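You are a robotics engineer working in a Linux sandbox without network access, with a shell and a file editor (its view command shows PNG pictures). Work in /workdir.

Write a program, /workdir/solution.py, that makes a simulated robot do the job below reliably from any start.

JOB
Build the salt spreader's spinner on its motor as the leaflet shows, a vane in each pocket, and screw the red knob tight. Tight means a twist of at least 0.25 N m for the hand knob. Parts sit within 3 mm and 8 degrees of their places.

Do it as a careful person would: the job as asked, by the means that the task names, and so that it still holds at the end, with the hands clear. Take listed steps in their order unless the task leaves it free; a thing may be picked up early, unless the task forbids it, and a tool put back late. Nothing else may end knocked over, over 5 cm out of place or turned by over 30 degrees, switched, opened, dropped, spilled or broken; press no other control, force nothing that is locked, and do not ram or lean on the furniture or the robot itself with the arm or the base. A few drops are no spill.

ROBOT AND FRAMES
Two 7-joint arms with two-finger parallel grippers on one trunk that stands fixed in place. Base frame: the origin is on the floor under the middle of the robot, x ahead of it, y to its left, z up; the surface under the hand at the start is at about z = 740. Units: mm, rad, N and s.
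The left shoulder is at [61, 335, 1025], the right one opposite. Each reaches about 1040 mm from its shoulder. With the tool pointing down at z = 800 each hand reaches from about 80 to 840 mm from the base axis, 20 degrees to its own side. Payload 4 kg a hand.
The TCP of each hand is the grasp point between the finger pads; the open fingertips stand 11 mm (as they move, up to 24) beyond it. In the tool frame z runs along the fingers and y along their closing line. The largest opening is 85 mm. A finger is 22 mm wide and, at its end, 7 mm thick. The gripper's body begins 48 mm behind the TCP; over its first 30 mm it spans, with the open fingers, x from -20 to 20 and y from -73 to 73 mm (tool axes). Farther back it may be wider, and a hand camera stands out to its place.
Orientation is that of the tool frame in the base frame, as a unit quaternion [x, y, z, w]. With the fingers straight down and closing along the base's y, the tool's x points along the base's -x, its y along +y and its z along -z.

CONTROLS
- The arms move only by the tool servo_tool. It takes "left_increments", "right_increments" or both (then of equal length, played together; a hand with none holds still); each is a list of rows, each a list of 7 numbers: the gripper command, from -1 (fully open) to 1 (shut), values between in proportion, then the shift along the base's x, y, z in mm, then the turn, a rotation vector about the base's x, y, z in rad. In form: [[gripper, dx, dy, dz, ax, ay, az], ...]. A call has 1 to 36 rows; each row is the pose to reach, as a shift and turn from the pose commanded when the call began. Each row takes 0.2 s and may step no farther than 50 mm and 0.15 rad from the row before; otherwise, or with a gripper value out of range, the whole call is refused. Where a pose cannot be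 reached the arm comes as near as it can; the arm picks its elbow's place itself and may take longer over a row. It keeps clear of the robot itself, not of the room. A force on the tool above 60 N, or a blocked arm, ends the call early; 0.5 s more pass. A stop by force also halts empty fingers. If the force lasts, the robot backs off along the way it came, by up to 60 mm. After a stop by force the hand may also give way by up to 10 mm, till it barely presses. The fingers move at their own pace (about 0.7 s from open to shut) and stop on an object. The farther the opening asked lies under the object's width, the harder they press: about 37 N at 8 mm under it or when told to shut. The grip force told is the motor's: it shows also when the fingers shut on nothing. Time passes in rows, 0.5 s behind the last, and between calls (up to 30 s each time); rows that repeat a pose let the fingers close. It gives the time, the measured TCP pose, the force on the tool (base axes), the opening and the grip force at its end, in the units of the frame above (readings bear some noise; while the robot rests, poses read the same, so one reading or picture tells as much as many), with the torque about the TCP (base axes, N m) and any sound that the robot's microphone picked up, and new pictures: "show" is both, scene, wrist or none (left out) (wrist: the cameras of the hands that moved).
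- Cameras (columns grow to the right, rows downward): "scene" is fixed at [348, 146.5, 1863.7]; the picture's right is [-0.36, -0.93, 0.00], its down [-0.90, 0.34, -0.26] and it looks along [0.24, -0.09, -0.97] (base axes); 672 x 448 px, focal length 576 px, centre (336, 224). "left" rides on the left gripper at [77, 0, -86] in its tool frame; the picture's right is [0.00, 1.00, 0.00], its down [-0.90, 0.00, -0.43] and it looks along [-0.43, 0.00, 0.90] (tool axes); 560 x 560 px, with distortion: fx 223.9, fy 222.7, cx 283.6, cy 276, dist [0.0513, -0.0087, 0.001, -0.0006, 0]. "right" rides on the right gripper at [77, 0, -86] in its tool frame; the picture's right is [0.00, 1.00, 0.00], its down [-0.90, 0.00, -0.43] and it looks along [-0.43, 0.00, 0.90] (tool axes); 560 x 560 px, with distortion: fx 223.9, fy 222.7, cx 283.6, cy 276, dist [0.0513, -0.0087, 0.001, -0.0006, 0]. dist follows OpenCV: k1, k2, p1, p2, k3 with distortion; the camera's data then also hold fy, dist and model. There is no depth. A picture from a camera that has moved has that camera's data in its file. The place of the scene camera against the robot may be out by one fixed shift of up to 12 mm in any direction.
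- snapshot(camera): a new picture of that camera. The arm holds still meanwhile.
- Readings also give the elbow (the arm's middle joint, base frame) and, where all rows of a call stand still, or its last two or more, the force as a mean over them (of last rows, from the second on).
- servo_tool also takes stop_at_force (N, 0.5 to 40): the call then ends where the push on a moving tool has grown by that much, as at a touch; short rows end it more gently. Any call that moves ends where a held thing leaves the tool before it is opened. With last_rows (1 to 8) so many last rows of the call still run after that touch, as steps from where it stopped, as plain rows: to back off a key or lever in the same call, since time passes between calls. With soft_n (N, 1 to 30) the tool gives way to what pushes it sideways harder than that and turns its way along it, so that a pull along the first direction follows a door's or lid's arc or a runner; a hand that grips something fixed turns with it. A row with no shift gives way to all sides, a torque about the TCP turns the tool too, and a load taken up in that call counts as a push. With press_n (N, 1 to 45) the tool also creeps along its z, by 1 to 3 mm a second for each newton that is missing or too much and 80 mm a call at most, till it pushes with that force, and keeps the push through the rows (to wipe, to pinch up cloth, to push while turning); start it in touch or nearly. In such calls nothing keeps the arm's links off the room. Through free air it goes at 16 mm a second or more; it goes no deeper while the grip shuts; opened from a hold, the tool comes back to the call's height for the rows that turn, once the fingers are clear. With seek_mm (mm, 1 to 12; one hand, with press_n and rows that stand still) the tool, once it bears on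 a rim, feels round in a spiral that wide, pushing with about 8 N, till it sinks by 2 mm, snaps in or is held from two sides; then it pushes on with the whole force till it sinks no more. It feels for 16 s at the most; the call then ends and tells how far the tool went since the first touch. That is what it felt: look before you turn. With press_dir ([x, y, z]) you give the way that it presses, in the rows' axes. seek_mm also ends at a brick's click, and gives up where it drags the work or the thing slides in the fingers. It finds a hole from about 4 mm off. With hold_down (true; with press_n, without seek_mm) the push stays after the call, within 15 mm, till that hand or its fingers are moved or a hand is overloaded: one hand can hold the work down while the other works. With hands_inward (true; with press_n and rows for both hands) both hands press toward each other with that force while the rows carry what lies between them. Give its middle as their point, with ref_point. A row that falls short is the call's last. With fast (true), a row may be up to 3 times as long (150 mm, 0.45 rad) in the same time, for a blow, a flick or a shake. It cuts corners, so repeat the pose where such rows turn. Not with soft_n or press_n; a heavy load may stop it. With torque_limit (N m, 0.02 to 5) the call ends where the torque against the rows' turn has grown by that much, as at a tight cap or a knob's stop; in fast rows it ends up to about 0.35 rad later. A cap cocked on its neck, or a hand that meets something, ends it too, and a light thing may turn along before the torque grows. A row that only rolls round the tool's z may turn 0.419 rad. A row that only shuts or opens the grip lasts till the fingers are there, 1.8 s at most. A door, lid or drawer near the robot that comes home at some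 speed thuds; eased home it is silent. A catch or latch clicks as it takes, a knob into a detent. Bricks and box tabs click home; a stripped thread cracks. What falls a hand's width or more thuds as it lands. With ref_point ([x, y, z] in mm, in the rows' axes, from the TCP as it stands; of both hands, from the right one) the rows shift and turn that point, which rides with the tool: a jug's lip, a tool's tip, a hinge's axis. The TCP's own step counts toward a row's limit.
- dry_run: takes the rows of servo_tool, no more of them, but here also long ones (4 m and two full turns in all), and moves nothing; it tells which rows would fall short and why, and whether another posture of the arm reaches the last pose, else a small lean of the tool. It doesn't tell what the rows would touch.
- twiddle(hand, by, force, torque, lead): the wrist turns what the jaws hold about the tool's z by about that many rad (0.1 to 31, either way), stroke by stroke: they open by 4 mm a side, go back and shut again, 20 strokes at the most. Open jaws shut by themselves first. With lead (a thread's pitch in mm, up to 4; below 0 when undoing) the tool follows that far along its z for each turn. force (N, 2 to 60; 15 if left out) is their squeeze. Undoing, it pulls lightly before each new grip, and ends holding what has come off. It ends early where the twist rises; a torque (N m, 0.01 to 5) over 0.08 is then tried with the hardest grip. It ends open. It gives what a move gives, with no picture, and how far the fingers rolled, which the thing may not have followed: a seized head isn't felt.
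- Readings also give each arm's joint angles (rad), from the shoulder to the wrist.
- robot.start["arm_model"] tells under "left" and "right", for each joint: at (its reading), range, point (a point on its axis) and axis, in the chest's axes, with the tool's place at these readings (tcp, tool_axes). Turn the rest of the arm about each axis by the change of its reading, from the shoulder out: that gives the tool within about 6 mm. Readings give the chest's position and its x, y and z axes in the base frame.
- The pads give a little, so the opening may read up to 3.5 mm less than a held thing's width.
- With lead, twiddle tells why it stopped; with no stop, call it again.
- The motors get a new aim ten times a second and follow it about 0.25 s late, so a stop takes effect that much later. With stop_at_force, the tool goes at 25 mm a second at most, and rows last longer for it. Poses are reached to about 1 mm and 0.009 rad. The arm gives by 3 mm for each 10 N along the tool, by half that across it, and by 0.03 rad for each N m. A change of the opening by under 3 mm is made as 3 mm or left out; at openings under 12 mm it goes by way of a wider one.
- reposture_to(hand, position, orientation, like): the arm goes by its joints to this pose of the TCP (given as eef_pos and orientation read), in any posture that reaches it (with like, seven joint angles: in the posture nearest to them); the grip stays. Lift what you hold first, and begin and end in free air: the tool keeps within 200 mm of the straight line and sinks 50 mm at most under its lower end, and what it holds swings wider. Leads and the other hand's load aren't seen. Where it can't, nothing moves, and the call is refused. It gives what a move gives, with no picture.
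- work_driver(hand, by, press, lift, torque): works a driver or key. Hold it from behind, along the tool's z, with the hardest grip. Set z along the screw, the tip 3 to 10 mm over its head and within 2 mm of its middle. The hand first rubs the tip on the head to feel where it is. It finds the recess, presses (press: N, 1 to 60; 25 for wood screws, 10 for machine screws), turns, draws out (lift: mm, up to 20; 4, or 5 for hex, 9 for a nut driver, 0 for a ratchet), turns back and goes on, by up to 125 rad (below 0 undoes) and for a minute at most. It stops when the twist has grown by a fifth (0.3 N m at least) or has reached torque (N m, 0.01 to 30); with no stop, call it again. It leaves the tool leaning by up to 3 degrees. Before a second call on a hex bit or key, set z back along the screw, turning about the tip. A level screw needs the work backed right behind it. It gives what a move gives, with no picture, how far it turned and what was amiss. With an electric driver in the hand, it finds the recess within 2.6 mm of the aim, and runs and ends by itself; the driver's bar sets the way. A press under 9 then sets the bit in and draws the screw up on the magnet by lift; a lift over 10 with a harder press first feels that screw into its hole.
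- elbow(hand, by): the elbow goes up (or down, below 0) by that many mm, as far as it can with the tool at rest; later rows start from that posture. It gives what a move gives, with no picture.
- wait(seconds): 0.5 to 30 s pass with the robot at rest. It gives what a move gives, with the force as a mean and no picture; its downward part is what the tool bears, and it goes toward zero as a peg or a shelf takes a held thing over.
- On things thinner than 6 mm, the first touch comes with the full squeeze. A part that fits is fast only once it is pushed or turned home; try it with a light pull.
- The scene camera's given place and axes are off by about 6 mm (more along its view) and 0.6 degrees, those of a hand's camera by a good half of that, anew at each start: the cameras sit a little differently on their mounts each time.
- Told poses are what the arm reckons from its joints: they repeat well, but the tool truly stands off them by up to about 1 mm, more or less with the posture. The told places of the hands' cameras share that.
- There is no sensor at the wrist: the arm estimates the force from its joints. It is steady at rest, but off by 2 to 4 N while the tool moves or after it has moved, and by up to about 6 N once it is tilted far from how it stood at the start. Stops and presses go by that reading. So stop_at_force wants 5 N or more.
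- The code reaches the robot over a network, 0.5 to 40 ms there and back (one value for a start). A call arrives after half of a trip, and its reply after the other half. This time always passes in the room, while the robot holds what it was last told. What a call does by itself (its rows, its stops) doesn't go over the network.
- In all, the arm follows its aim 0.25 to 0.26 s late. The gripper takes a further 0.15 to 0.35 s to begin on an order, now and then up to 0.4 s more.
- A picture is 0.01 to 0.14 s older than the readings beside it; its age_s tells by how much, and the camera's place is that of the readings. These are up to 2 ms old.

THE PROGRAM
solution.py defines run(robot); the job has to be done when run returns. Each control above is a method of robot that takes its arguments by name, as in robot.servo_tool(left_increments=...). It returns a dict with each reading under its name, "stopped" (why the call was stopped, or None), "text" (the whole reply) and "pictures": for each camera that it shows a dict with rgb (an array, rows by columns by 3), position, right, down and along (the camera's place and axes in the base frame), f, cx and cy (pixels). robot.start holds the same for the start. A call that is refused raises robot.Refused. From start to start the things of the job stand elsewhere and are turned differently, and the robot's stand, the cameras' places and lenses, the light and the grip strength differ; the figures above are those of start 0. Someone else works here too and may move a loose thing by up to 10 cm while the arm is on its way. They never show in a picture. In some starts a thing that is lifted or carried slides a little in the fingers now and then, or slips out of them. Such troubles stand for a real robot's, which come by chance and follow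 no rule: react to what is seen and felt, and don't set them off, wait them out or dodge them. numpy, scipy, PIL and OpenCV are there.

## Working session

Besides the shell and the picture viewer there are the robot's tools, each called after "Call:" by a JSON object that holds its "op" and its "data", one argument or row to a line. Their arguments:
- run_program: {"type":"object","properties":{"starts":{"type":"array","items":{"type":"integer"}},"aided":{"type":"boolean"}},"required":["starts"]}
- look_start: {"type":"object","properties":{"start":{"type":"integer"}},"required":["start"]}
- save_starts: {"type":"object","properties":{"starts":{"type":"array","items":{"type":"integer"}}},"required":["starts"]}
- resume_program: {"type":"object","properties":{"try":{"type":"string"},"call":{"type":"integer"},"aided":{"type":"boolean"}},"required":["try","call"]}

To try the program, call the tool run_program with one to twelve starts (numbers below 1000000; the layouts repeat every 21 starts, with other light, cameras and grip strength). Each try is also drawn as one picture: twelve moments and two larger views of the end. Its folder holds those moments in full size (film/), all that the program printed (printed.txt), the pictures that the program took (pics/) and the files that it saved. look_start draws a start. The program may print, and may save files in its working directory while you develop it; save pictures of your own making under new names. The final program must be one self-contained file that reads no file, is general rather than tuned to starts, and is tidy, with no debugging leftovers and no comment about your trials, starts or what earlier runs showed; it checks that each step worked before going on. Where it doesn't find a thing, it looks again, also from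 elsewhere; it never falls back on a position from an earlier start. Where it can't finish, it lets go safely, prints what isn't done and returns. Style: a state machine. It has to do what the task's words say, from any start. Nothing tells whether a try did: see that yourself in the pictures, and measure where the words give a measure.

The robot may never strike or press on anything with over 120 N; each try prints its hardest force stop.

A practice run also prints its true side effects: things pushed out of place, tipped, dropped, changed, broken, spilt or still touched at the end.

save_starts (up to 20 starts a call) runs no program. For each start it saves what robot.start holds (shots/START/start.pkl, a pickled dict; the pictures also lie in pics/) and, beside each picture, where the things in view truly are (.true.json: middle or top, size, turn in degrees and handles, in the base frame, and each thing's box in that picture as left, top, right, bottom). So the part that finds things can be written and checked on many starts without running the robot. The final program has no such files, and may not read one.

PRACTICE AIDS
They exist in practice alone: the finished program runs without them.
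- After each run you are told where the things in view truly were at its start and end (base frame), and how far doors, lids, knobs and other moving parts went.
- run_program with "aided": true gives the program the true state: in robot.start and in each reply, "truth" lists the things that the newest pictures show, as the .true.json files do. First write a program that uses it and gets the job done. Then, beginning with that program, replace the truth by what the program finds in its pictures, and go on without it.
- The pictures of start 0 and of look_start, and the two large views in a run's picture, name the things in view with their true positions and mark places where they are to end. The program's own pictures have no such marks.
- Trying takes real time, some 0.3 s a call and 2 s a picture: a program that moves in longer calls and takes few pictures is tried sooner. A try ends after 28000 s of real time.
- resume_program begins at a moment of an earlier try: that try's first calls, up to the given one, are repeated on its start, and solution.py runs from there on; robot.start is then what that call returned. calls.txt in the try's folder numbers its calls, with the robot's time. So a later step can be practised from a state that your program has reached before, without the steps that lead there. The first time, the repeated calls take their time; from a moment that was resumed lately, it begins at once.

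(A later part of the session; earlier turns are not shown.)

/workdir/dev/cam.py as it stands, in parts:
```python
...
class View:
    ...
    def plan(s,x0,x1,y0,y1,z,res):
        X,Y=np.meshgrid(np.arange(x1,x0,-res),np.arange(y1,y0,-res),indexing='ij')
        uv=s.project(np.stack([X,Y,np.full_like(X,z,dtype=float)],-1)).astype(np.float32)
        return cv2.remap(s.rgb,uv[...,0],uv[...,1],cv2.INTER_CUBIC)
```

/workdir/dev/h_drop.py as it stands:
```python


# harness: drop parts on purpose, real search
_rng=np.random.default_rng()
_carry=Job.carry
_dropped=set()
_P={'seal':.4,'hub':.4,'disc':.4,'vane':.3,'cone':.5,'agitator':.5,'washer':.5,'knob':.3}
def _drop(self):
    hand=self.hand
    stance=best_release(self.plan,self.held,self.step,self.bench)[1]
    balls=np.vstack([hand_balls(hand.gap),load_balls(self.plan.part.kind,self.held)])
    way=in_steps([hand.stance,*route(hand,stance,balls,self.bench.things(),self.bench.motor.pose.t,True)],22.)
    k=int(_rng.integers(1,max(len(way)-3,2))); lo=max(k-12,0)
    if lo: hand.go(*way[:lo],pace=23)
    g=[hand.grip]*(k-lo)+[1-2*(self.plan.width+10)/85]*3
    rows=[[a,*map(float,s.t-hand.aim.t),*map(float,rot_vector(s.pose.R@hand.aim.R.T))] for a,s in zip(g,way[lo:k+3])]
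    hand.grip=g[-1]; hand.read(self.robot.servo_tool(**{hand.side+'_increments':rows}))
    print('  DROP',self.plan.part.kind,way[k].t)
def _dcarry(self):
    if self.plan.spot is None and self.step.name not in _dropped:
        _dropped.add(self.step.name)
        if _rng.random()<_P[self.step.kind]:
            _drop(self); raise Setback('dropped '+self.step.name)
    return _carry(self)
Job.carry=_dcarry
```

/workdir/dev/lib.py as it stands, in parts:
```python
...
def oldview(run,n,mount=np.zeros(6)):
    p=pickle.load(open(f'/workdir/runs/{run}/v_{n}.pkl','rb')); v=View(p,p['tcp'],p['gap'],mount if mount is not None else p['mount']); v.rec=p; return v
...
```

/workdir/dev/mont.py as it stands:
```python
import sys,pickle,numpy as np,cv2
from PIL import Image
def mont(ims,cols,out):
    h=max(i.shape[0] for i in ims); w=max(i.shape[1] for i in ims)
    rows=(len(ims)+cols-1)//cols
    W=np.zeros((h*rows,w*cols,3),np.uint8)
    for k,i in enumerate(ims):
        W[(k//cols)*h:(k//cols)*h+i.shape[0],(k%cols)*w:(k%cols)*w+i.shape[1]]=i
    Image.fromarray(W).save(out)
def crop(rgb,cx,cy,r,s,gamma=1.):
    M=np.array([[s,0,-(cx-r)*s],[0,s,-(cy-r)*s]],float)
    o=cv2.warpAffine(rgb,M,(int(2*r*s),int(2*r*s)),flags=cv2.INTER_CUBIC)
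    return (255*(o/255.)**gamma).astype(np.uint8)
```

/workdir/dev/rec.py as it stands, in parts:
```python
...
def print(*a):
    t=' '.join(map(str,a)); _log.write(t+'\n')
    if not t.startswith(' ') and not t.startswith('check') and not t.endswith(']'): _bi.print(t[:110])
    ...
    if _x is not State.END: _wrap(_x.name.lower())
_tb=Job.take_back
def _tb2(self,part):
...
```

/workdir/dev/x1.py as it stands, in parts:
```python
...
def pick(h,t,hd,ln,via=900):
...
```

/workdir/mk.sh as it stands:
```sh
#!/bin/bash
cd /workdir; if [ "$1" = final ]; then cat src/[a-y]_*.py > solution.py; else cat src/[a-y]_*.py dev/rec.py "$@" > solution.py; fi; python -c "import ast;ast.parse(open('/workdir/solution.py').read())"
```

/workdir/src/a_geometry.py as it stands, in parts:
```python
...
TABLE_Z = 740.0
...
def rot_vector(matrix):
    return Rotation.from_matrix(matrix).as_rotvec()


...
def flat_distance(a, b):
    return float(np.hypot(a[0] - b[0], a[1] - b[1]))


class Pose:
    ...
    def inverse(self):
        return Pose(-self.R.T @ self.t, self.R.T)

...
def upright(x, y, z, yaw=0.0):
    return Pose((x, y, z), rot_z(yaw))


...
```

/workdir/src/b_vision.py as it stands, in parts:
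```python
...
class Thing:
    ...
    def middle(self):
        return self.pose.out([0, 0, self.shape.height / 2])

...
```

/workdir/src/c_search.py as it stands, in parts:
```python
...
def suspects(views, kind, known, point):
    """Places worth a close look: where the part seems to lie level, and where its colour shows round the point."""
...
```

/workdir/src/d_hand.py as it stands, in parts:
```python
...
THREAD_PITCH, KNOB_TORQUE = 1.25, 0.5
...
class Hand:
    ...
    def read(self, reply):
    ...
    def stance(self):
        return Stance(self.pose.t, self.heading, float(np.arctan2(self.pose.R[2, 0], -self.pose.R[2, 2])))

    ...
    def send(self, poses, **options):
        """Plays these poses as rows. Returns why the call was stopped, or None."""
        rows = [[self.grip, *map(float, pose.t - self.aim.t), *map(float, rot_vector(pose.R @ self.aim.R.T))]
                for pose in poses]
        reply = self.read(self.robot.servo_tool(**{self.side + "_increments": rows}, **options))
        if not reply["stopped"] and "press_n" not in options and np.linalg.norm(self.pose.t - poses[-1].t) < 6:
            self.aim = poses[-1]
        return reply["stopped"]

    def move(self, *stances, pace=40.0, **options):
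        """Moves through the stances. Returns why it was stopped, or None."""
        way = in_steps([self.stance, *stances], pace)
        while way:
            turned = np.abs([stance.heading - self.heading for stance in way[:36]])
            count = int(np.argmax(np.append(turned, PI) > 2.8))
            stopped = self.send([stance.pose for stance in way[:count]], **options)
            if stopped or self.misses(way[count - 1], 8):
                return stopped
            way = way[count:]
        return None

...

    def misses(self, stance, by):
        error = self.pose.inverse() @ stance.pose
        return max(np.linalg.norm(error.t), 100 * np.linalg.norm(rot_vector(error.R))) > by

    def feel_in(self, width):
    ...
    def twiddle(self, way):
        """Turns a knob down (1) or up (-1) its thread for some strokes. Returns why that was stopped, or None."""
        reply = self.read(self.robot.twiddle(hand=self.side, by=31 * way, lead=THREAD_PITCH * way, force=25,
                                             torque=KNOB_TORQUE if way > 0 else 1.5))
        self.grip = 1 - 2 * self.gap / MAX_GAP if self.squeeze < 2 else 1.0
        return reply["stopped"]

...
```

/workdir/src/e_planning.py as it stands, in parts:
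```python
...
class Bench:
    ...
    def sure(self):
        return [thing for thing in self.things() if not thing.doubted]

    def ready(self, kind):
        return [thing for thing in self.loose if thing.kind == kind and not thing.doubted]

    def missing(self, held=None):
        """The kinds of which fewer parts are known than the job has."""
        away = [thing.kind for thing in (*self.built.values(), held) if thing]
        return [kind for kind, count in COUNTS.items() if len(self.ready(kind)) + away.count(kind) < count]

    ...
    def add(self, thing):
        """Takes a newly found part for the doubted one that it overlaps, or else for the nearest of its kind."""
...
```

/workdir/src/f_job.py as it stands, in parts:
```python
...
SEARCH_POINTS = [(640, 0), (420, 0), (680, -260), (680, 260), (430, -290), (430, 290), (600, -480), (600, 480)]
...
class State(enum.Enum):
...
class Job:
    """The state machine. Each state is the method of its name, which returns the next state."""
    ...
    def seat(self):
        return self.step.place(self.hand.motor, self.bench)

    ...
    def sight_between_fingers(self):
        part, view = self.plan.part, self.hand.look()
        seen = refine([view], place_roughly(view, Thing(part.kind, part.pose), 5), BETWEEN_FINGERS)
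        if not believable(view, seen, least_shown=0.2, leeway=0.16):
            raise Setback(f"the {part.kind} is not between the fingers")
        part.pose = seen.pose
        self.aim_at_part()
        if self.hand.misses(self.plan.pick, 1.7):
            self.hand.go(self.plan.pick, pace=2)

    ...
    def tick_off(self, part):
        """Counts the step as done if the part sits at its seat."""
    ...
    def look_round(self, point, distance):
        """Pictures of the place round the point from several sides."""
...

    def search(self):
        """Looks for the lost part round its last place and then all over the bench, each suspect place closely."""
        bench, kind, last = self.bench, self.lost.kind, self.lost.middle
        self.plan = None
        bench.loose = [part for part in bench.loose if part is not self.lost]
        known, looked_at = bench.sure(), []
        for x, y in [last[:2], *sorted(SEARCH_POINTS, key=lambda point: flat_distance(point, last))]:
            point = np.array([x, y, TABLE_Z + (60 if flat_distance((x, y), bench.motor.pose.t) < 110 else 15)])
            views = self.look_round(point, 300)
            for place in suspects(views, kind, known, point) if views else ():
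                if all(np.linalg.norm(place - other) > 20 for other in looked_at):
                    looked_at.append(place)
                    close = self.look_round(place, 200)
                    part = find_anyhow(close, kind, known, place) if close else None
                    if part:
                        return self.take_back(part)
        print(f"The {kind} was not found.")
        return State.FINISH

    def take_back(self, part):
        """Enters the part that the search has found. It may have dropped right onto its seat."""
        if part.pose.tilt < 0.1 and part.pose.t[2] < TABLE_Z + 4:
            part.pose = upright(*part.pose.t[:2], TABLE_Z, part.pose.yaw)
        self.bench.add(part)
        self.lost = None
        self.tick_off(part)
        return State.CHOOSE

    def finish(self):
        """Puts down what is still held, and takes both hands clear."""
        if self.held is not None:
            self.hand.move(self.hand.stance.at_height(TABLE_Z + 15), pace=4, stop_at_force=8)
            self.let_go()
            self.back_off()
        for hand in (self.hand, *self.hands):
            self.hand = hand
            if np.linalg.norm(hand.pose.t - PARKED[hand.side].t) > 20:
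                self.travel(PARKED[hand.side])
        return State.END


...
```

```bash
cd /workdir/dev && python - <<'P'
from lib import *
ims=[oldview('016_start56',f'{n:03d}',None).rgb for n in (94,104,106)]
mont([cv2.resize(i,(440,440)) for i in ims],3,'/workdir/pics/a.png')
v=oldview('016_start56','104',None)
print([(x['name'][-4:],x['centre'],x['tilt']) for x in v.rec['truth']])
P
grep -n "CHOOSE\|  plan\|DROP" ../runs/016_start56/log.txt | cut -c1-150 | sed -n 8,40p
```

```text
[('seal', [661.0, -1.0, 790.0], 0), (' hub', [660.0, -1.0, 805.0], 0), ('disc', [660.0, -1.0, 827.0], 0), ('vane', [606.0, -2.0, 854.0], 0), ('vane', [716.0, 0.0, 832.0], 0), ('vane', [601.0, 12.0, 831.0], 90), ('vane', [659.0, 56.0, 832.0], 0), ('cone', [628.0, -386.0, 757.0], 0), ('ator', [763.0, -211.0, 749.0], 0), ('sher', [858.0, -273.0, 744.0], 0), ('knob', [430.0, 289.0, 755.0], 0), ('flet', [896.0, 271.0, 873.0], 0)]
145:CHOOSE @98 [hub]
146:  plan right hub [ 560.1  -161.19  740.  ] h=2.88 l=0.58 cost=1.2 w=52 away=[ 0.  0. 55.] spot=None
173:CHOOSE @118 [disc]
174:  plan left knob [597.52  83.49 740.  ] h=-1.08 l=0.30 cost=1.9 w=39 away=[ 0.  0. 55.] spot=[430. 290. 740.]
194:CHOOSE @133 [disc]
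195:  plan right vane [ 715.66 -119.14  740.  ] h=0.43 l=0.30 cost=1.9 w=11.4 away=[ 0.  0. 55.] spot=[ 480. -380.  740.]
215:CHOOSE @148 [disc]
216:  plan left disc [626.47 290.65 740.  ] h=-0.79 l=0.47 cost=0.0 w=35.6 away=[ 0.  0. 55.] spot=None
229:  DROP disc [ 655.44   25.75 1000.  ]
256:CHOOSE @179 [disc]
257:  plan left disc [645.97 148.   744.95] h=-2.25 l=0.30 cost=1.5 w=35.6 away=[ 0.  0. 55.] spot=[550. 380. 740.]
296:CHOOSE @208 [disc]
297:  plan left disc [611.94 234.66 740.  ] h=-1.31 l=0.47 cost=0.1 w=35.6 away=[ 0.  0. 55.] spot=None
323:CHOOSE @227 [vane 1]
324:  plan right vane [ 480.44 -380.19  740.  ] h=1.05 l=0.20 cost=2.0 w=11.4 away=[ 0.  0. 55.] spot=None
335:  DROP vane [ 586.52 -207.5   832.8 ]
361:CHOOSE @255 [vane 1]
362:  plan right vane [ 597.83 -197.71  740.  ] h=0.56 l=0.20 cost=2.0 w=11.4 away=[ 0.  0. 55.] spot=None
394:CHOOSE @280 [vane 2]
395:  plan right vane [ 634.29 -314.15  740.  ] h=0.17 l=0.20 cost=2.3 w=11.4 away=[ 0.  0. 55.] spot=None
426:CHOOSE @304 [vane 3]
427:  plan right vane [ 673.67 -190.34  740.  ] h=0.03 l=0.20 cost=1.6 w=11.4 away=[ 0.  0. 55.] spot=None
439:  DROP vane [599.57  -1.55 895.19]
465:CHOOSE @333 [vane 3]
466:  plan right vane [ 624.8  -151.38  740.  ] h=0.05 l=0.35 cost=8.2 w=11.4 away=[ 0.  0. 55.] spot=None
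523:CHOOSE @377 [vane 3]
524:  plan right vane [601.09 -12.96 823.38] h=3.14 l=0.00 cost=3.9 w=11.4 away=[ 0.  0. 55.] spot=[ 440. -360.  740.]
563:CHOOSE @407 [vane 3]
564:  plan right vane [ 439.58 -360.84  740.  ] h=1.56 l=0.20 cost=1.7 w=11.4 away=[ 0.  0. 55.] spot=None
620:CHOOSE @450 [vane 3]
621:  plan left vane [603.21  -7.83 823.06] h=-0.09 l=0.60 cost=3.6 w=11.4 away=[ 0.  0. 55.] spot=[ 440. -360.  740.]
661:CHOOSE @481 [vane 3]
662:  plan right vane [ 439.28 -360.37  740.  ] h=2.08 l=0.20 cost=1.9 w=11.4 away=[ 0.  0. 55.] spot=None
```

View /workdir/pics/a.png

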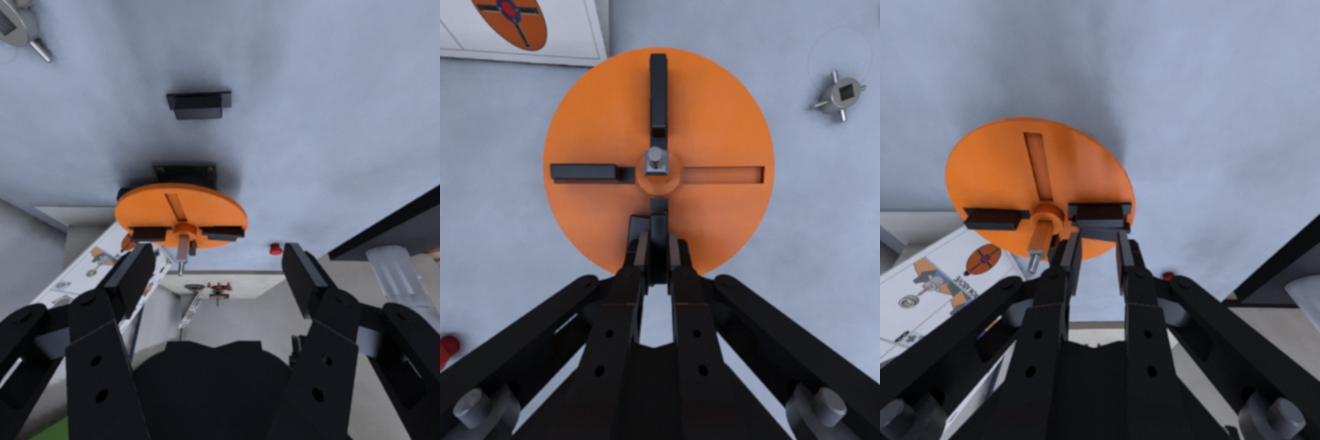

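```bash
cd /workdir && python - <<'P'
s=open('src/d_hand.py').read()
s=s.replace('''        rows = [[self.grip, *map(float, pose.t - self.aim.t), *map(float, rot_vector(pose.R @ self.aim.R.T))]
                for pose in poses]
        reply = self.read(self.robot.servo_tool(**{self.side + "_increments": rows}, **options))
        if not reply["stopped"] and "press_n" not in options and np.linalg.norm(self.pose.t - poses[-1].t) < 6:
            self.aim = poses[-1]
''','''        steps = np.array([[*pose.t - self.aim.t, *rot_vector(pose.R @ self.aim.R.T)] for pose in poses])
        lead_in = np.linspace(0, steps[0], int(np.linalg.norm(steps[0, 3:]) / 0.14) + 2)[1:-1]
        rows = [[self.grip, *step] for step in np.vstack([lead_in, steps]).tolist()]
        reply = self.read(self.robot.servo_tool(**{self.side + "_increments": rows}, **options))
        if not reply["stopped"] and "press_n" not in options and not self.off(poses[-1], 6):
            self.aim = poses[-1]
''')
s=s.replace("way[:36]])","way[:32]])")
s=s.replace('''    def misses(self, stance, by):
        error = self.pose.inverse() @ stance.pose
        return max(np.linalg.norm(error.t), 100 * np.linalg.norm(rot_vector(error.R))) > by
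''','''    def off(self, pose, by):
        """Whether the tool is further from the pose than so many mm, or hundredths of a radian."""
        error = self.pose.inverse() @ pose
        return max(np.linalg.norm(error.t), 100 * np.linalg.norm(rot_vector(error.R))) > by
''')
import re
s=re.sub(r"self\.misses\(([^,]+), ",r"self.off(\1.pose, ",s)
s=s.replace('''        reply = self.read(self.robot.twiddle(hand=self.side, by=31 * way, lead=THREAD_PITCH * way, force=25,
                                             torque=KNOB_TORQUE if way > 0 else 1.5))
''','''        reply = self.robot.twiddle(hand=self.side, by=31 * way, lead=THREAD_PITCH * way, force=25,
                                   torque=KNOB_TORQUE if way > 0 else 1.5)
        self.heading += self.sign * (reply[self.side + "_joint angles"][6] - self.joints[6])
        self.read(reply)
''')
open('src/d_hand.py','w').write(s)
s=open('src/f_job.py').read()
s=s.replace("self.hand.misses(self.plan.pick, 1.7)","self.hand.off(self.plan.pick.pose, 1.7)")
i=s.index("    def search(self):"); j=s.index("    def finish(self):")
s=s[:i]+'''    def search(self):
        """Looks for the lost part round its last place and then all over the bench, each suspect place closely."""
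        bench, kind, last = self.bench, self.lost.kind, self.lost.middle
        bench.loose = [part for part in bench.loose if part is not self.lost]
        self.plan, looked_at = None, []
        for x, y in [last[:2], *sorted(SEARCH_POINTS, key=lambda point: flat_distance(point, last))]:
            point = np.array([x, y, TABLE_Z + (60 if flat_distance((x, y), bench.motor.pose.t) < 110 else 15)])
            views = self.look_round(point, 300)
            for place in suspects(views, kind, bench.sure(), point) if views else ():
                if kind in bench.missing() and all(np.linalg.norm(place - other) > 20 for other in looked_at):
                    looked_at.append(place)
                    self.look_closely(kind, place)
            if kind not in bench.missing():
                break
        self.lost = None
        if kind in bench.missing() and not bench.ready(kind):
            print(f"The {kind} was not found.")
            return State.FINISH
        return State.CHOOSE

    def look_closely(self, kind, place):
        """Enters the part if it lies at that place. It may have dropped right onto its seat."""
        views = self.look_round(place, 200)
        part = find_anyhow(views, kind, self.bench.sure(), place) if views else None
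        if part:
            if part.pose.tilt < 0.12 and part.pose.t[2] < TABLE_Z + 3.5:
                part.pose = upright(*part.pose.t[:2], TABLE_Z, part.pose.yaw)
            self.bench.add(part)
            self.tick_off(part)

'''+s[j:]
open('src/f_job.py','w').write(s)
s=open('dev/rec.py').read()
i=s.index("_tb=Job.take_back")
s=s[:i]+'''_fa=find_anyhow
def find_anyhow(views,kind,known,place):
    part=_fa(views,kind,known,place)
    print(f'found {part.kind} {part.middle.round()} t{np.degrees(part.pose.tilt):.0f} s{part.score:.2f}.' if part else f'  nothing at {place}'); return part
'''
open('dev/rec.py','w').write(s)
P
grep -n "misses\|\.off(" src/*.py; grep -n "does not sit\|GRASP: the vane is not" -B14 runs/016_start57/log.txt | cut -c1-220 | tail -16; grep -n "not where it was" -B8 runs/016_start55/log.txt | cut -c1-220
```

```text
src/d_hand.py:116:        if not reply["stopped"] and "press_n" not in options and not self.off(poses[-1], 6):
src/d_hand.py:127:            if stopped or self.off(way[count - 1].pose, 8):
src/d_hand.py:135:        if not stopped and self.off(stances[-1].pose, 1.7) and not self.off(stances[-1].pose, 12):
src/d_hand.py:138:        if stopped or self.off(stances[-1].pose, 5):
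src/f_job.py:282:        if self.hand.off(self.plan.pick.pose, 1.7):
244-    look 50 [([600.0, -309.0, 754.0], -30.0, 0)]
245-found vane [ 600. -309.  754.] t2 s0.77.
246-check vane 1 [-110.03 -291.64  -78.34 -119.18 -326.09  -78.13] 0.7748705723961803
247-  cpu 10.3
248-CHOOSE @172 [vane 1]
249-  plan right vane [ 683.94 -184.33  740.  ] h=0.06 l=0.20 cost=2.0 w=11.4 away=[ 0.  0. 55.] spot=None
250-APPROACH @172 [vane 1]
251-    r t=359 n=2 [ 547.7 -277.9  827.5] h=2.62 l=-0.60 err=[0.3  0.16 0.28] F=[ 2.  -0.8 -2.2] gap=24.4 sq=0.1 tq=0.03 j=[0.67 1.4  0.24 0.88]  
252-    r t=364 n=23 [ 680.5 -184.5  832.6] h=0.06 l=0.21 err=[0.1  0.05 0.58] F=[-0.3 -0.6 -0.8] gap=24.4 sq=0.2 tq=-0.05 j=[ 0.36 -0.18  0.8  -0.06]  
253-    look 51 true [684.0, -184.0, 754.0] yaw 4.0 tilt 0 | mine [ 683.94 -184.33  754.  ] -176.4 tilt 0.0
254-GRASP @175 [vane 1]
255-    r t=366 n=3 [ 680.5 -184.4  815.7] h=0.06 l=0.20 err=[-0.01  0.21  0.18] F=[-0.5 -0.6 -0.5] gap=24.4 sq=0.2 tq=0.1 j=[ 0.36 -0.18  0.76 -0.06]  
256-    r t=368 n=9 [ 680.8 -184.6  777.2] h=0.06 l=0.21 err=[0.29 0.01 0.18] F=[-0.2  1.   0.4] gap=24.4 sq=0.1 tq=-0.02 j=[ 0.35 -0.19  0.68 -0.05] {'stop_at_force': 10} 
257-    look 52 true [630.0, -135.0, 754.0] yaw 2.0 tilt 0 | mine [ 684.06 -184.4   754.  ] -176.6 tilt 0.0
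258:GRASP: the vane is not between the fingers
384-check vane 3 [ -18.41 -117.77  -78.75  -18.16 -123.88  -78.75] 0.6294051343393449
385-  cpu 10.6
386-CHOOSE @285 [vane 3]
387-  plan right vane [ 507.26 -117.26  740.  ] h=0.47 l=0.20 cost=6.5 w=11.4 away=[ 0.  0. 55.] spot=None
388-APPROACH @285 [vane 3]
389-    r t=593 n=2 [ 585.2 -183.2  826.3] h=-1.57 l=-0.60 err=[-0.53 -0.65 -0.43] F=[-1.2 -1.1  1.3] gap=24.8 sq=0.1 tq=-0.01 j=[ 0.39 -1.25  1.37 -0.72]  
390-    r t=598 n=19 [ 503.9 -118.9  832.6] h=0.47 l=0.20 err=[-0.19 -0.03  0.58] F=[ 1.5 -0.5  1. ] gap=24.8 sq=0.1 tq=-0.02 j=[ 0.86 -0.67  0.61  0.63]  
391-    look 87 true [504.0, -110.0, 747.0] yaw 26.0 tilt 93 | mine [ 507.26 -117.26  754.  ] -153.1 tilt 0.0
392:The vane is not where it was.
```

```bash
cd /workdir && ./mk.sh dev/h_drop.py
```

```text
(no output)
```

Call:
{"op": "run_program", "data": {
  "starts": [58,59,60,61,62,63],
  "aided": true
}}

```text
start 58: the program ran to its end; ended at 1886 s after 986 calls; force stops 0; side effects: none; picture: runs/017_start58/film.png
truly, at the start (base frame, mm): shaft seal middle [544.0, -171.0, 745.0], turned -97.0 degrees; drive hub middle [438.0, -166.0, 750.0], turned -89.0 degrees; spinner disc middle [560.0, 276.0, 752.0], turned -72.0 degrees; spinner vane middle [541.0, -37.0, 754.0], turned 2.0 degrees; spinner vane middle [619.0, -125.0, 754.0], turned -31.0 degrees; spinner vane middle [625.0, -279.0, 754.0], turned -5.0 degrees; spinner vane middle [613.0, -334.0, 754.0], turned 29.0 degrees; clamp cone middle [484.0, -253.0, 757.0], turned -86.0 degrees; salt agitator middle [745.0, -147.0, 749.0], turned -84.0 degrees; thrust washer middle [794.0, -256.0, 744.0], turned -74.0 degrees; hand knob middle [592.0, 75.0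, 755.0], turned -122.0 degrees
truly, at the end (base frame, mm): spinner disc middle [660.0, 0.0, 827.0], turned 1.0 degrees; spinner vane middle [717.0, 1.0, 832.0], turned 0.0 degrees; spinner vane middle [604.0, -1.0, 832.0], turned 1.0 degrees; spinner vane middle [661.0, -55.0, 832.0], turned 91.0 degrees; spinner vane middle [660.0, 56.0, 832.0], turned 91.0 degrees; clamp cone middle [430.0, -249.0, 757.0], turned 157.0 degrees; salt agitator middle [745.0, -147.0, 749.0], turned -84.0 degrees; thrust washer middle [794.0, -256.0, 744.0], turned -74.0 degrees; hand knob middle [430.0, 189.0, 755.0], turned 169.0 degrees
CARRY: dropped disc
found disc [607. 135. 758.] t3 s0.92.
found disc [430. 379. 753.] t0 s0.93.
CARRY: dropped vane 2
found vane [ 638. -363.  747.] t93 s0.68.
found vane [ 620. -379.  755.] t1 s0.79.
CARRY: dropped vane 3
found vane [ 623. -220.  754.] t1 s0.75.
CARRY: dropped vane 4
found vane [ 699. -187.  747.] t92 s0.65.
found vane [ 619. -380.  754.] t1 s0.72.
CARRY: dropped cone
found cone [ 631. -157.  757.] t180 s0.81.
found cone [ 572. -314.  757.] t180 s0.85.
found cone [ 490. -435.  757.] t180 s0.85.
found cone [ 447. -453.  757.] t180 s0.88.
found cone [ 490. -310.  757.] t180 s0.86.
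found cone [ 422. -416.  758.] t180 s0.84.
found cone [ 429. -297.  758.] t180 s0.85.
found cone [ 430. -248.  757.] t180 s0.86.
found cone [ 433. -256.  757.] t180 s0.82.
found cone [ 431. -251.  757.] t180 s0.86.
found cone [ 436. -264.  757.] t180 s0.82.
found cone [ 430. -255.  758.] t180 s0.84.
found cone [ 429. -256.  757.] t180 s0.81.
found cone [ 433. -258.  757.] t180 s0.82.
found cone [ 423. -262.  757.] t180 s0.84.
found cone [ 389. -387.  757.] t180 s0.83.
found cone [ 435. -309.  757.] t180 s0.85.
found cone [ 432. -256.  757.] t180 s0.85.
found cone [ 430. -249.  757.] t180 s0.89.
Not done: cone, agitator, washer, knob

start 59: the program ran to its end; ended at 207 s after 106 calls; force stops 0; side effects: none; picture: runs/017_start59/film.png
truly, at the start (base frame, mm): shaft seal middle [448.0, -80.0, 745.0], turned -104.0 degrees; drive hub middle [460.0, -161.0, 750.0], turned -88.0 degrees; spinner disc middle [576.0, 293.0, 752.0], turned -52.0 degrees; spinner vane middle [720.0, -154.0, 754.0], turned 2.0 degrees; spinner vane middle [628.0, -208.0, 754.0], turned -7.0 degrees; spinner vane middle [654.0, -255.0, 754.0], turned -10.0 degrees; spinner vane middle [551.0, -327.0, 754.0], turned 20.0 degrees; clamp cone middle [676.0, -385.0, 757.0], turned -89.0 degrees; salt agitator middle [678.0, -87.0, 749.0], turned -93.0 degrees; thrust washer middle [820.0, -255.0, 744.0], turned -122.0 degrees; hand knob middle [539.0, 16.0, 755.0], turned -101.0 degrees
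truly, at the end (base frame, mm): shaft seal middle [653.0, -91.0, 756.0], turned 129.0 degrees; drive hub middle [460.0, -161.0, 750.0], turned -88.0 degrees; spinner disc middle [576.0, 293.0, 752.0], turned -52.0 degrees; spinner vane middle [720.0, -154.0, 754.0], turned 2.0 degrees; spinner vane middle [628.0, -208.0, 754.0], turned -7.0 degrees; spinner vane middle [654.0, -255.0, 754.0], turned -10.0 degrees; spinner vane middle [551.0, -327.0, 754.0], turned 20.0 degrees; clamp cone middle [676.0, -385.0, 757.0], turned -89.0 degrees; salt agitator middle [678.0, -87.0, 749.0], turned -93.0 degrees; thrust washer middle [820.0, -255.0, 744.0], turned -122.0 degrees; hand knob middle [539.0, 16.0, 755.0], turned -101.0 degrees
CARRY: dropped seal
found seal [654. -91. 756.] t36 s0.78.
CHOOSE: no way to take the seal
found seal [654. -91. 756.] t37 s0.86.
CHOOSE: no way to take the seal
found seal [654. -91. 756.] t37 s0.87.
CHOOSE: no way to take the seal
found seal [654. -91. 756.] t37 s0.70.
Not done: seal, hub, disc, vane 1, vane 2, vane 3, vane 4, cone, agitator, washer, knob

start 60: the program ran to its end; ended at 1490 s after 654 calls; force stops 0; side effects: none; picture: runs/017_start60/film.png
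truly, at the start (base frame, mm): shaft seal middle [615.0, -135.0, 745.0], turned -78.0 degrees; drive hub middle [460.0, -229.0, 750.0], turned -97.0 degrees; spinner disc middle [613.0, 310.0, 752.0], turned -87.0 degrees; spinner vane middle [708.0, -177.0, 754.0], turned -9.0 degrees; spinner vane middle [780.0, -244.0, 754.0], turned -21.0 degrees; spinner vane middle [602.0, -249.0, 754.0], turned 2.0 degrees; spinner vane middle [751.0, -363.0, 754.0], turned 13.0 degrees; clamp cone middle [524.0, -357.0, 757.0], turned -122.0 degrees; salt agitator middle [742.0, -105.0, 749.0], turned -64.0 degrees; thrust washer middle [712.0, -298.0, 744.0], turned -80.0 degrees; hand knob middle [508.0, 23.0, 755.0], turned -117.0 degrees
truly, at the end (base frame, mm): spinner disc middle [660.0, 0.0, 827.0], turned -90.0 degrees; spinner vane middle [716.0, -1.0, 832.0], turned 0.0 degrees; spinner vane middle [660.0, -56.0, 832.0], turned 90.0 degrees; spinner vane middle [661.0, 56.0, 832.0], turned 90.0 degrees; spinner vane middle [605.0, 0.0, 832.0], turned 180.0 degrees; clamp cone middle [661.0, 1.0, 841.0], turned -114.0 degrees; salt agitator middle [660.0, 0.0, 867.0], turned -93.0 degrees; thrust washer middle [660.0, 1.0, 880.0], turned -105.0 degrees; hand knob middle [660.0, 0.0, 899.0], turned 150.0 degrees
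CARRY: dropped seal
found seal [ 675. -198.  747.] t8 s0.87.
found seal [ 620. -321.  744.] t0 s0.89.
CARRY: dropped hub
found hub [ 539. -140.  750.] t1 s0.94.
CARRY: dropped vane 1
found vane [ 710. -178.  754.] t3 s0.74.
found vane [723. -54. 836.] t1 s0.76.
found vane [ 430. -270.  754.] t3 s0.76.
CARRY: dropped vane 2
found vane [610. -66. 836.] t0 s0.63.
CARRY: dropped vane 3
found vane [ 712. -147.  752.] t1 s0.81.
CARRY: dropped vane 4
found vane [ 810. -226.  746.] t98 s0.68.
found vane [ 631. -221.  747.] t87 s0.69.
found vane [ 621. -242.  753.] t3 s0.66.
CARRY: dropped cone
found cone [ 673. -189.  757.] t0 s0.94.
CARRY: dropped washer
found washer [ 699. -217.  743.] t0 s1.00.
The spinner is built and its knob is tight.

start 61: the program ran to its end; ended at 1532 s after 670 calls; force stops 0; side effects: none; picture: runs/017_start61/film.png
truly, at the start (base frame, mm): shaft seal middle [461.0, -106.0, 745.0], turned -54.0 degrees; drive hub middle [482.0, -225.0, 750.0], turned -56.0 degrees; spinner disc middle [620.0, 301.0, 752.0], turned -77.0 degrees; spinner vane middle [541.0, -83.0, 754.0], turned -21.0 degrees; spinner vane middle [607.0, -207.0, 754.0], turned -3.0 degrees; spinner vane middle [647.0, -154.0, 754.0], turned -1.0 degrees; spinner vane middle [725.0, -364.0, 754.0], turned -29.0 degrees; clamp cone middle [488.0, -345.0, 757.0], turned -102.0 degrees; salt agitator middle [741.0, -113.0, 749.0], turned -88.0 degrees; thrust washer middle [862.0, -289.0, 744.0], turned -88.0 degrees; hand knob middle [512.0, 77.0, 755.0], turned -120.0 degrees
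truly, at the end (base frame, mm): spinner disc middle [660.0, 0.0, 827.0], turned -90.0 degrees; spinner vane middle [660.0, -57.0, 832.0], turned -90.0 degrees; spinner vane middle [716.0, 0.0, 832.0], turned 0.0 degrees; spinner vane middle [605.0, -1.0, 832.0], turned 1.0 degrees; spinner vane middle [660.0, 56.0, 832.0], turned 90.0 degrees; clamp cone middle [661.0, 0.0, 841.0], turned -135.0 degrees; salt agitator middle [660.0, -1.0, 867.0], turned 0.0 degrees; thrust washer middle [660.0, 0.0, 880.0], turned -70.0 degrees; hand knob middle [660.0, 0.0, 899.0], turned 97.0 degrees
CARRY: dropped seal
found seal [ 579. -140.  745.] t0 s0.93.
CARRY: dropped hub
found hub [586. -82. 750.] t1 s0.90.
CARRY: dropped vane 1
found vane [ 569. -235.  747.] t96 s0.71.
found vane [ 540. -249.  755.] t1 s0.70.
CARRY: dropped vane 2
found vane [637.  53. 831.] t92 s0.67.
found vane [469. 380. 755.] t1 s0.72.
CARRY: dropped vane 4
found vane [543. -84. 754.] t3 s0.82.
CARRY: dropped agitator
found agitator [ 630. -287.  749.] t1 s0.78.
CARRY: dropped knob
found knob [364. 136. 756.] t180 s0.89.
found knob [424. 303. 760.] t72 s0.77.
found knob [436. 295. 756.] t0 s0.87.
The spinner is built and its knob is tight.

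start 62: the program ran to its end; ended at 1019 s after 425 calls; force stops 0; side effects: none; picture: runs/017_start62/film.png
truly, at the start (base frame, mm): shaft seal middle [494.0, -44.0, 745.0], turned -65.0 degrees; drive hub middle [424.0, -132.0, 750.0], turned -94.0 degrees; spinner disc middle [629.0, 318.0, 752.0], turned -66.0 degrees; spinner vane middle [750.0, -172.0, 754.0], turned 14.0 degrees; spinner vane middle [701.0, -216.0, 754.0], turned 0.0 degrees; spinner vane middle [573.0, -222.0, 754.0], turned 5.0 degrees; spinner vane middle [741.0, -365.0, 754.0], turned 3.0 degrees; clamp cone middle [609.0, -379.0, 757.0], turned -116.0 degrees; salt agitator middle [654.0, -94.0, 749.0], turned -59.0 degrees; thrust washer middle [619.0, -177.0, 744.0], turned -84.0 degrees; hand knob middle [481.0, 38.0, 755.0], turned -85.0 degrees
truly, at the end (base frame, mm): spinner disc middle [660.0, 0.0, 827.0], turned -90.0 degrees; spinner vane middle [715.0, 0.0, 832.0], turned 0.0 degrees; spinner vane middle [659.0, -56.0, 832.0], turned 90.0 degrees; spinner vane middle [660.0, 56.0, 832.0], turned 90.0 degrees; spinner vane middle [604.0, 1.0, 832.0], turned 0.0 degrees; clamp cone middle [660.0, 0.0, 841.0], turned -146.0 degrees; salt agitator middle [660.0, 0.0, 867.0], turned 0.0 degrees; thrust washer middle [660.0, -1.0, 880.0], turned 24.0 degrees; hand knob middle [660.0, 0.0, 899.0], turned -144.0 degrees
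GRASP: the seal is not between the fingers
found seal [518.   1. 745.] t0 s0.98.
GRASP: no room to take the agitator this way
found agitator [653. -94. 750.] t0 s0.78.
CARRY: dropped vane 4
found vane [ 686. -161.  755.] t2 s0.83.
CARRY: dropped cone
found cone [ 632. -244.  758.] t0 s0.97.
CARRY: dropped washer
found washer [ 555. -106.  744.] t0 s1.00.
The spinner is built and its knob is tight.

start 63: the program ran to its end; ended at 187 s after 103 calls; force stops 0; side effects: none; picture: runs/017_start63/film.png
truly, at the start (base frame, mm): shaft seal middle [540.0, -212.0, 745.0], turned -90.0 degrees; drive hub middle [450.0, -138.0, 750.0], turned -112.0 degrees; spinner disc middle [619.0, 302.0, 752.0], turned -44.0 degrees; spinner vane middle [722.0, -110.0, 754.0], turned 28.0 degrees; spinner vane middle [769.0, -190.0, 754.0], turned -25.0 degrees; spinner vane middle [646.0, -241.0, 754.0], turned 20.0 degrees; spinner vane middle [716.0, -359.0, 754.0], turned 0.0 degrees; clamp cone middle [505.0, -331.0, 757.0], turned -76.0 degrees; salt agitator middle [629.0, -92.0, 749.0], turned -54.0 degrees; thrust washer middle [766.0, -266.0, 744.0], turned -81.0 degrees; hand knob middle [459.0, 15.0, 755.0], turned -121.0 degrees
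truly, at the end (base frame, mm): shaft seal middle [625.0, -63.0, 759.0], turned -144.0 degrees; drive hub middle [450.0, -138.0, 750.0], turned -112.0 degrees; spinner disc middle [619.0, 302.0, 752.0], turned -44.0 degrees; spinner vane middle [722.0, -110.0, 754.0], turned 28.0 degrees; spinner vane middle [769.0, -190.0, 754.0], turned -25.0 degrees; spinner vane middle [646.0, -241.0, 754.0], turned 20.0 degrees; spinner vane middle [716.0, -359.0, 754.0], turned 0.0 degrees; clamp cone middle [505.0, -331.0, 757.0], turned -76.0 degrees; salt agitator middle [629.0, -92.0, 749.0], turned -54.0 degrees; thrust washer middle [766.0, -266.0, 744.0], turned -81.0 degrees; hand knob middle [459.0, 15.0, 755.0], turned -121.0 degrees
CARRY: dropped seal
found seal [625. -63. 759.] t16 s0.85.
CHOOSE: no way to take the seal
found seal [625. -63. 760.] t15 s0.88.
CHOOSE: no way to take the seal
found seal [625. -63. 760.] t16 s0.85.
CHOOSE: no way to take the seal
found seal [625. -63. 759.] t16 s0.86.
Not done: seal, hub, disc, vane 1, vane 2, vane 3, vane 4, cone, agitator, washer, knob
```

```bash
cd /workdir/runs && n=$(grep -n "found cone" 017_start58/log.txt | head -1 | cut -d: -f1); sed -n "$((n+3)),$((n+26))p" 017_start58/log.txt | cut -c1-200; grep "plan right cone\|plan left cone" 017_start58/log.txt | cut -c1-110 | head -8; grep -h -B3 "held thing left" 01[3-7]*/log.txt | grep "^[A-Z_]* @\|left the tool;" | grep -v ": the " | cut -c1-70 | head -50
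```

```text
CHOOSE @457 [cone]
  plan right cone [ 630.54 -157.46  774.31] h=-1.20 l=-0.70 cost=11.0 w=58 away=[ 0.  0. 55.] spot=[ 530. -380.  740.]
APPROACH @457 [cone]
    r t=896 n=2 [ 573.7 -154.8  837.9] h=3.14 l=-0.59 err=[-0.35  0.2   0.19] F=[ 0.6  1.3 -2. ] gap=70.8 sq=0.1 tq=0.16 j=[ 0.82  0.36 -0.04  2.28]  
    r t=903 n=29 [ 609.8 -159.2  837.9] h=0.40 l=0.11 err=[-0.79  0.31  0.  ] F=[0.4 0.6 0. ] gap=70.8 sq=0.1 tq=0.07 j=[ 0.59 -0.52  0.91  0.5 ]  
    r t=908 n=22 [ 631.9 -162.3  829.9] h=-1.21 l=-0.69 err=[-0.49 -0.01  0.36] F=[ 0.  -0.1 -0.6] gap=70.8 sq=0.0 tq=0.06 j=[ 0.21 -1.09  1.62 -0.76]  
    look 133 true [631.0, -157.0, 757.0] yaw -78.0 tilt 180 | mine [ 630.54 -157.49  757.31] -120.2 tilt 179.9
GRASP @461 [cone]
    r t=909 n=3 [ 631.8 -162.3  813.6] h=-1.21 l=-0.69 err=[-0.59 -0.01  0.56] F=[ 1.2  0.4 -0.6] gap=70.8 sq=0.2 tq=0.26 j=[ 0.21 -1.1   1.6  -0.74]  
    r t=911 n=9 [ 631.8 -162.3  774.8] h=-1.21 l=-0.69 err=[-0.59 -0.01  0.26] F=[-0.9  0.1  0. ] gap=70.8 sq=0.1 tq=0.09 j=[ 0.21 -1.13  1.56 -0.7 ] {'stop_at_force': 10} 
    r t=913 n=2 [ 631.7 -162.4  774.9] h=-1.20 l=-0.69 err=[-0.69 -0.11  0.36] F=[-1.4 -0.3  0. ] gap=58.0 sq=33.5 tq=-0.01 j=[ 0.21 -1.12  1.56 -0.7 ]  
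    r t=915 n=6 [ 630.6 -162.5  829.8] h=-1.20 l=-0.69 err=[-1.1 -0.1 -0.1] F=[-1.5 -0.2 -0.5] gap=58.0 sq=33.6 tq=-0.14 j=[ 0.21 -1.09  1.62 -0.76]  
CARRY @465 [cone]
    r t=921 n=25 [ 527.6 -382.2  827.3] h=1.05 l=1.21 err=[-1.32 -0.33  0.36] F=[ 1.  -0.1 -1.2] gap=58.0 sq=33.8 tq=0.4 j=[-1.43  0.2   0.61  1.67]  
SET_DOWN @466 [cone]
    r t=922 n=3 [ 527.8 -381.6  811.8] h=1.05 l=1.21 err=[-1.12  0.27 -0.14] F=[ 0.6 -0.3 -0.4] gap=58.0 sq=33.6 tq=0.46 j=[-1.43  0.21  0.61  1.69]  
    r t=925 n=12 [ 528.3 -381.5  771.9] h=1.05 l=1.21 err=[-0.62  0.37  0.46] F=[ 1.  -0.4 -0.9] gap=58.0 sq=33.7 tq=0.45 j=[-1.42  0.25  0.6   1.74] {'stop_at_force': 8} 
    r t=926 n=2 [ 528.3 -381.6  771.9] h=1.05 l=1.21 err=[-0.62  0.27  0.46] F=[ 1.  -0.4 -0.7] gap=70.8 sq=0.1 tq=0.45 j=[-1.42  0.25  0.6   1.74]  
    r t=928 n=2 [ 528.3 -381.6  771.9] h=1.05 l=1.21 err=[-0.62  0.27  0.46] F=[ 1.  -0.3 -0.7] gap=84.8 sq=0.1 tq=0.45 j=[-1.42  0.25  0.6   1.74]  
    r t=929 n=5 [ 527.9 -381.4  827.5] h=1.05 l=1.22 err=[-0.4  0.2  0.6] F=[ 0.1 -0.3 -1.7] gap=84.8 sq=0.1 tq=0.21 j=[-1.43  0.2   0.61  1.68]  
SEARCH @471 [cone]
    r t=933 n=17 [ 536.9 -217.7  878. ] h=1.57 l=-0.59 err=[-0.48  0.54  0.05] F=[ 1.6  0.9 -1.4] gap=84.8 sq=0.0 tq=-0.07 j=[0.31 0.77 1.45 0.62]  
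    look 134 [([572.0, -313.0, 757.0], 50.0, 180)]
    r t=936 n=11 [ 521.  -392.5  944.9] h=1.05 l=0.45 err=[-0.68  0.35  0.53] F=[ 0.9  0.8 -1.3] gap=84.8 sq=0.1 tq=0.14 j=[-0.99 -0.    0.86  1.3 ]  
  plan right cone [ 483.07 -253.54  740.  ] h=1.31 l=0.40 cost=0.9 w=58 away=[ 0.  0. 55.] spot=None
  plan right cone [ 630.54 -157.46  774.31] h=-1.20 l=-0.70 cost=11.0 w=58 away=[ 0.  0. 55.] spot=[ 530. -380
  plan right cone [ 572.14 -313.64  774.29] h=1.87 l=1.20 cost=10.1 w=58 away=[ 0.  0. 55.] spot=[ 530. -380. 
  plan right cone [ 489.96 -434.82  774.29] h=0.90 l=1.20 cost=9.8 w=58 away=[ 0.  0. 55.] spot=[ 490. -380.  
  plan right cone [ 447.08 -452.95  774.41] h=0.69 l=-0.70 cost=10.0 w=58 away=[ 0.  0. 55.] spot=[ 450. -380.
  plan right cone [ 490.03 -310.03  774.37] h=1.73 l=1.20 cost=10.0 w=58 away=[ 0.  0. 55.] spot=[ 460. -350. 
  plan right cone [ 421.54 -416.03  774.51] h=0.75 l=-0.70 cost=10.0 w=58 away=[ 0.  0. 55.] spot=[ 430. -380.
  plan right cone [ 428.57 -296.94  774.52] h=0.81 l=-0.70 cost=10.0 w=58 away=[ 0.  0. 55.] spot=[ 430. -330.
CARRY @243 [agitator]
CARRY @55 [hub]
CARRY @290 [knob]
CARRY @186 [disc]
CARRY @453 [agitator]
```

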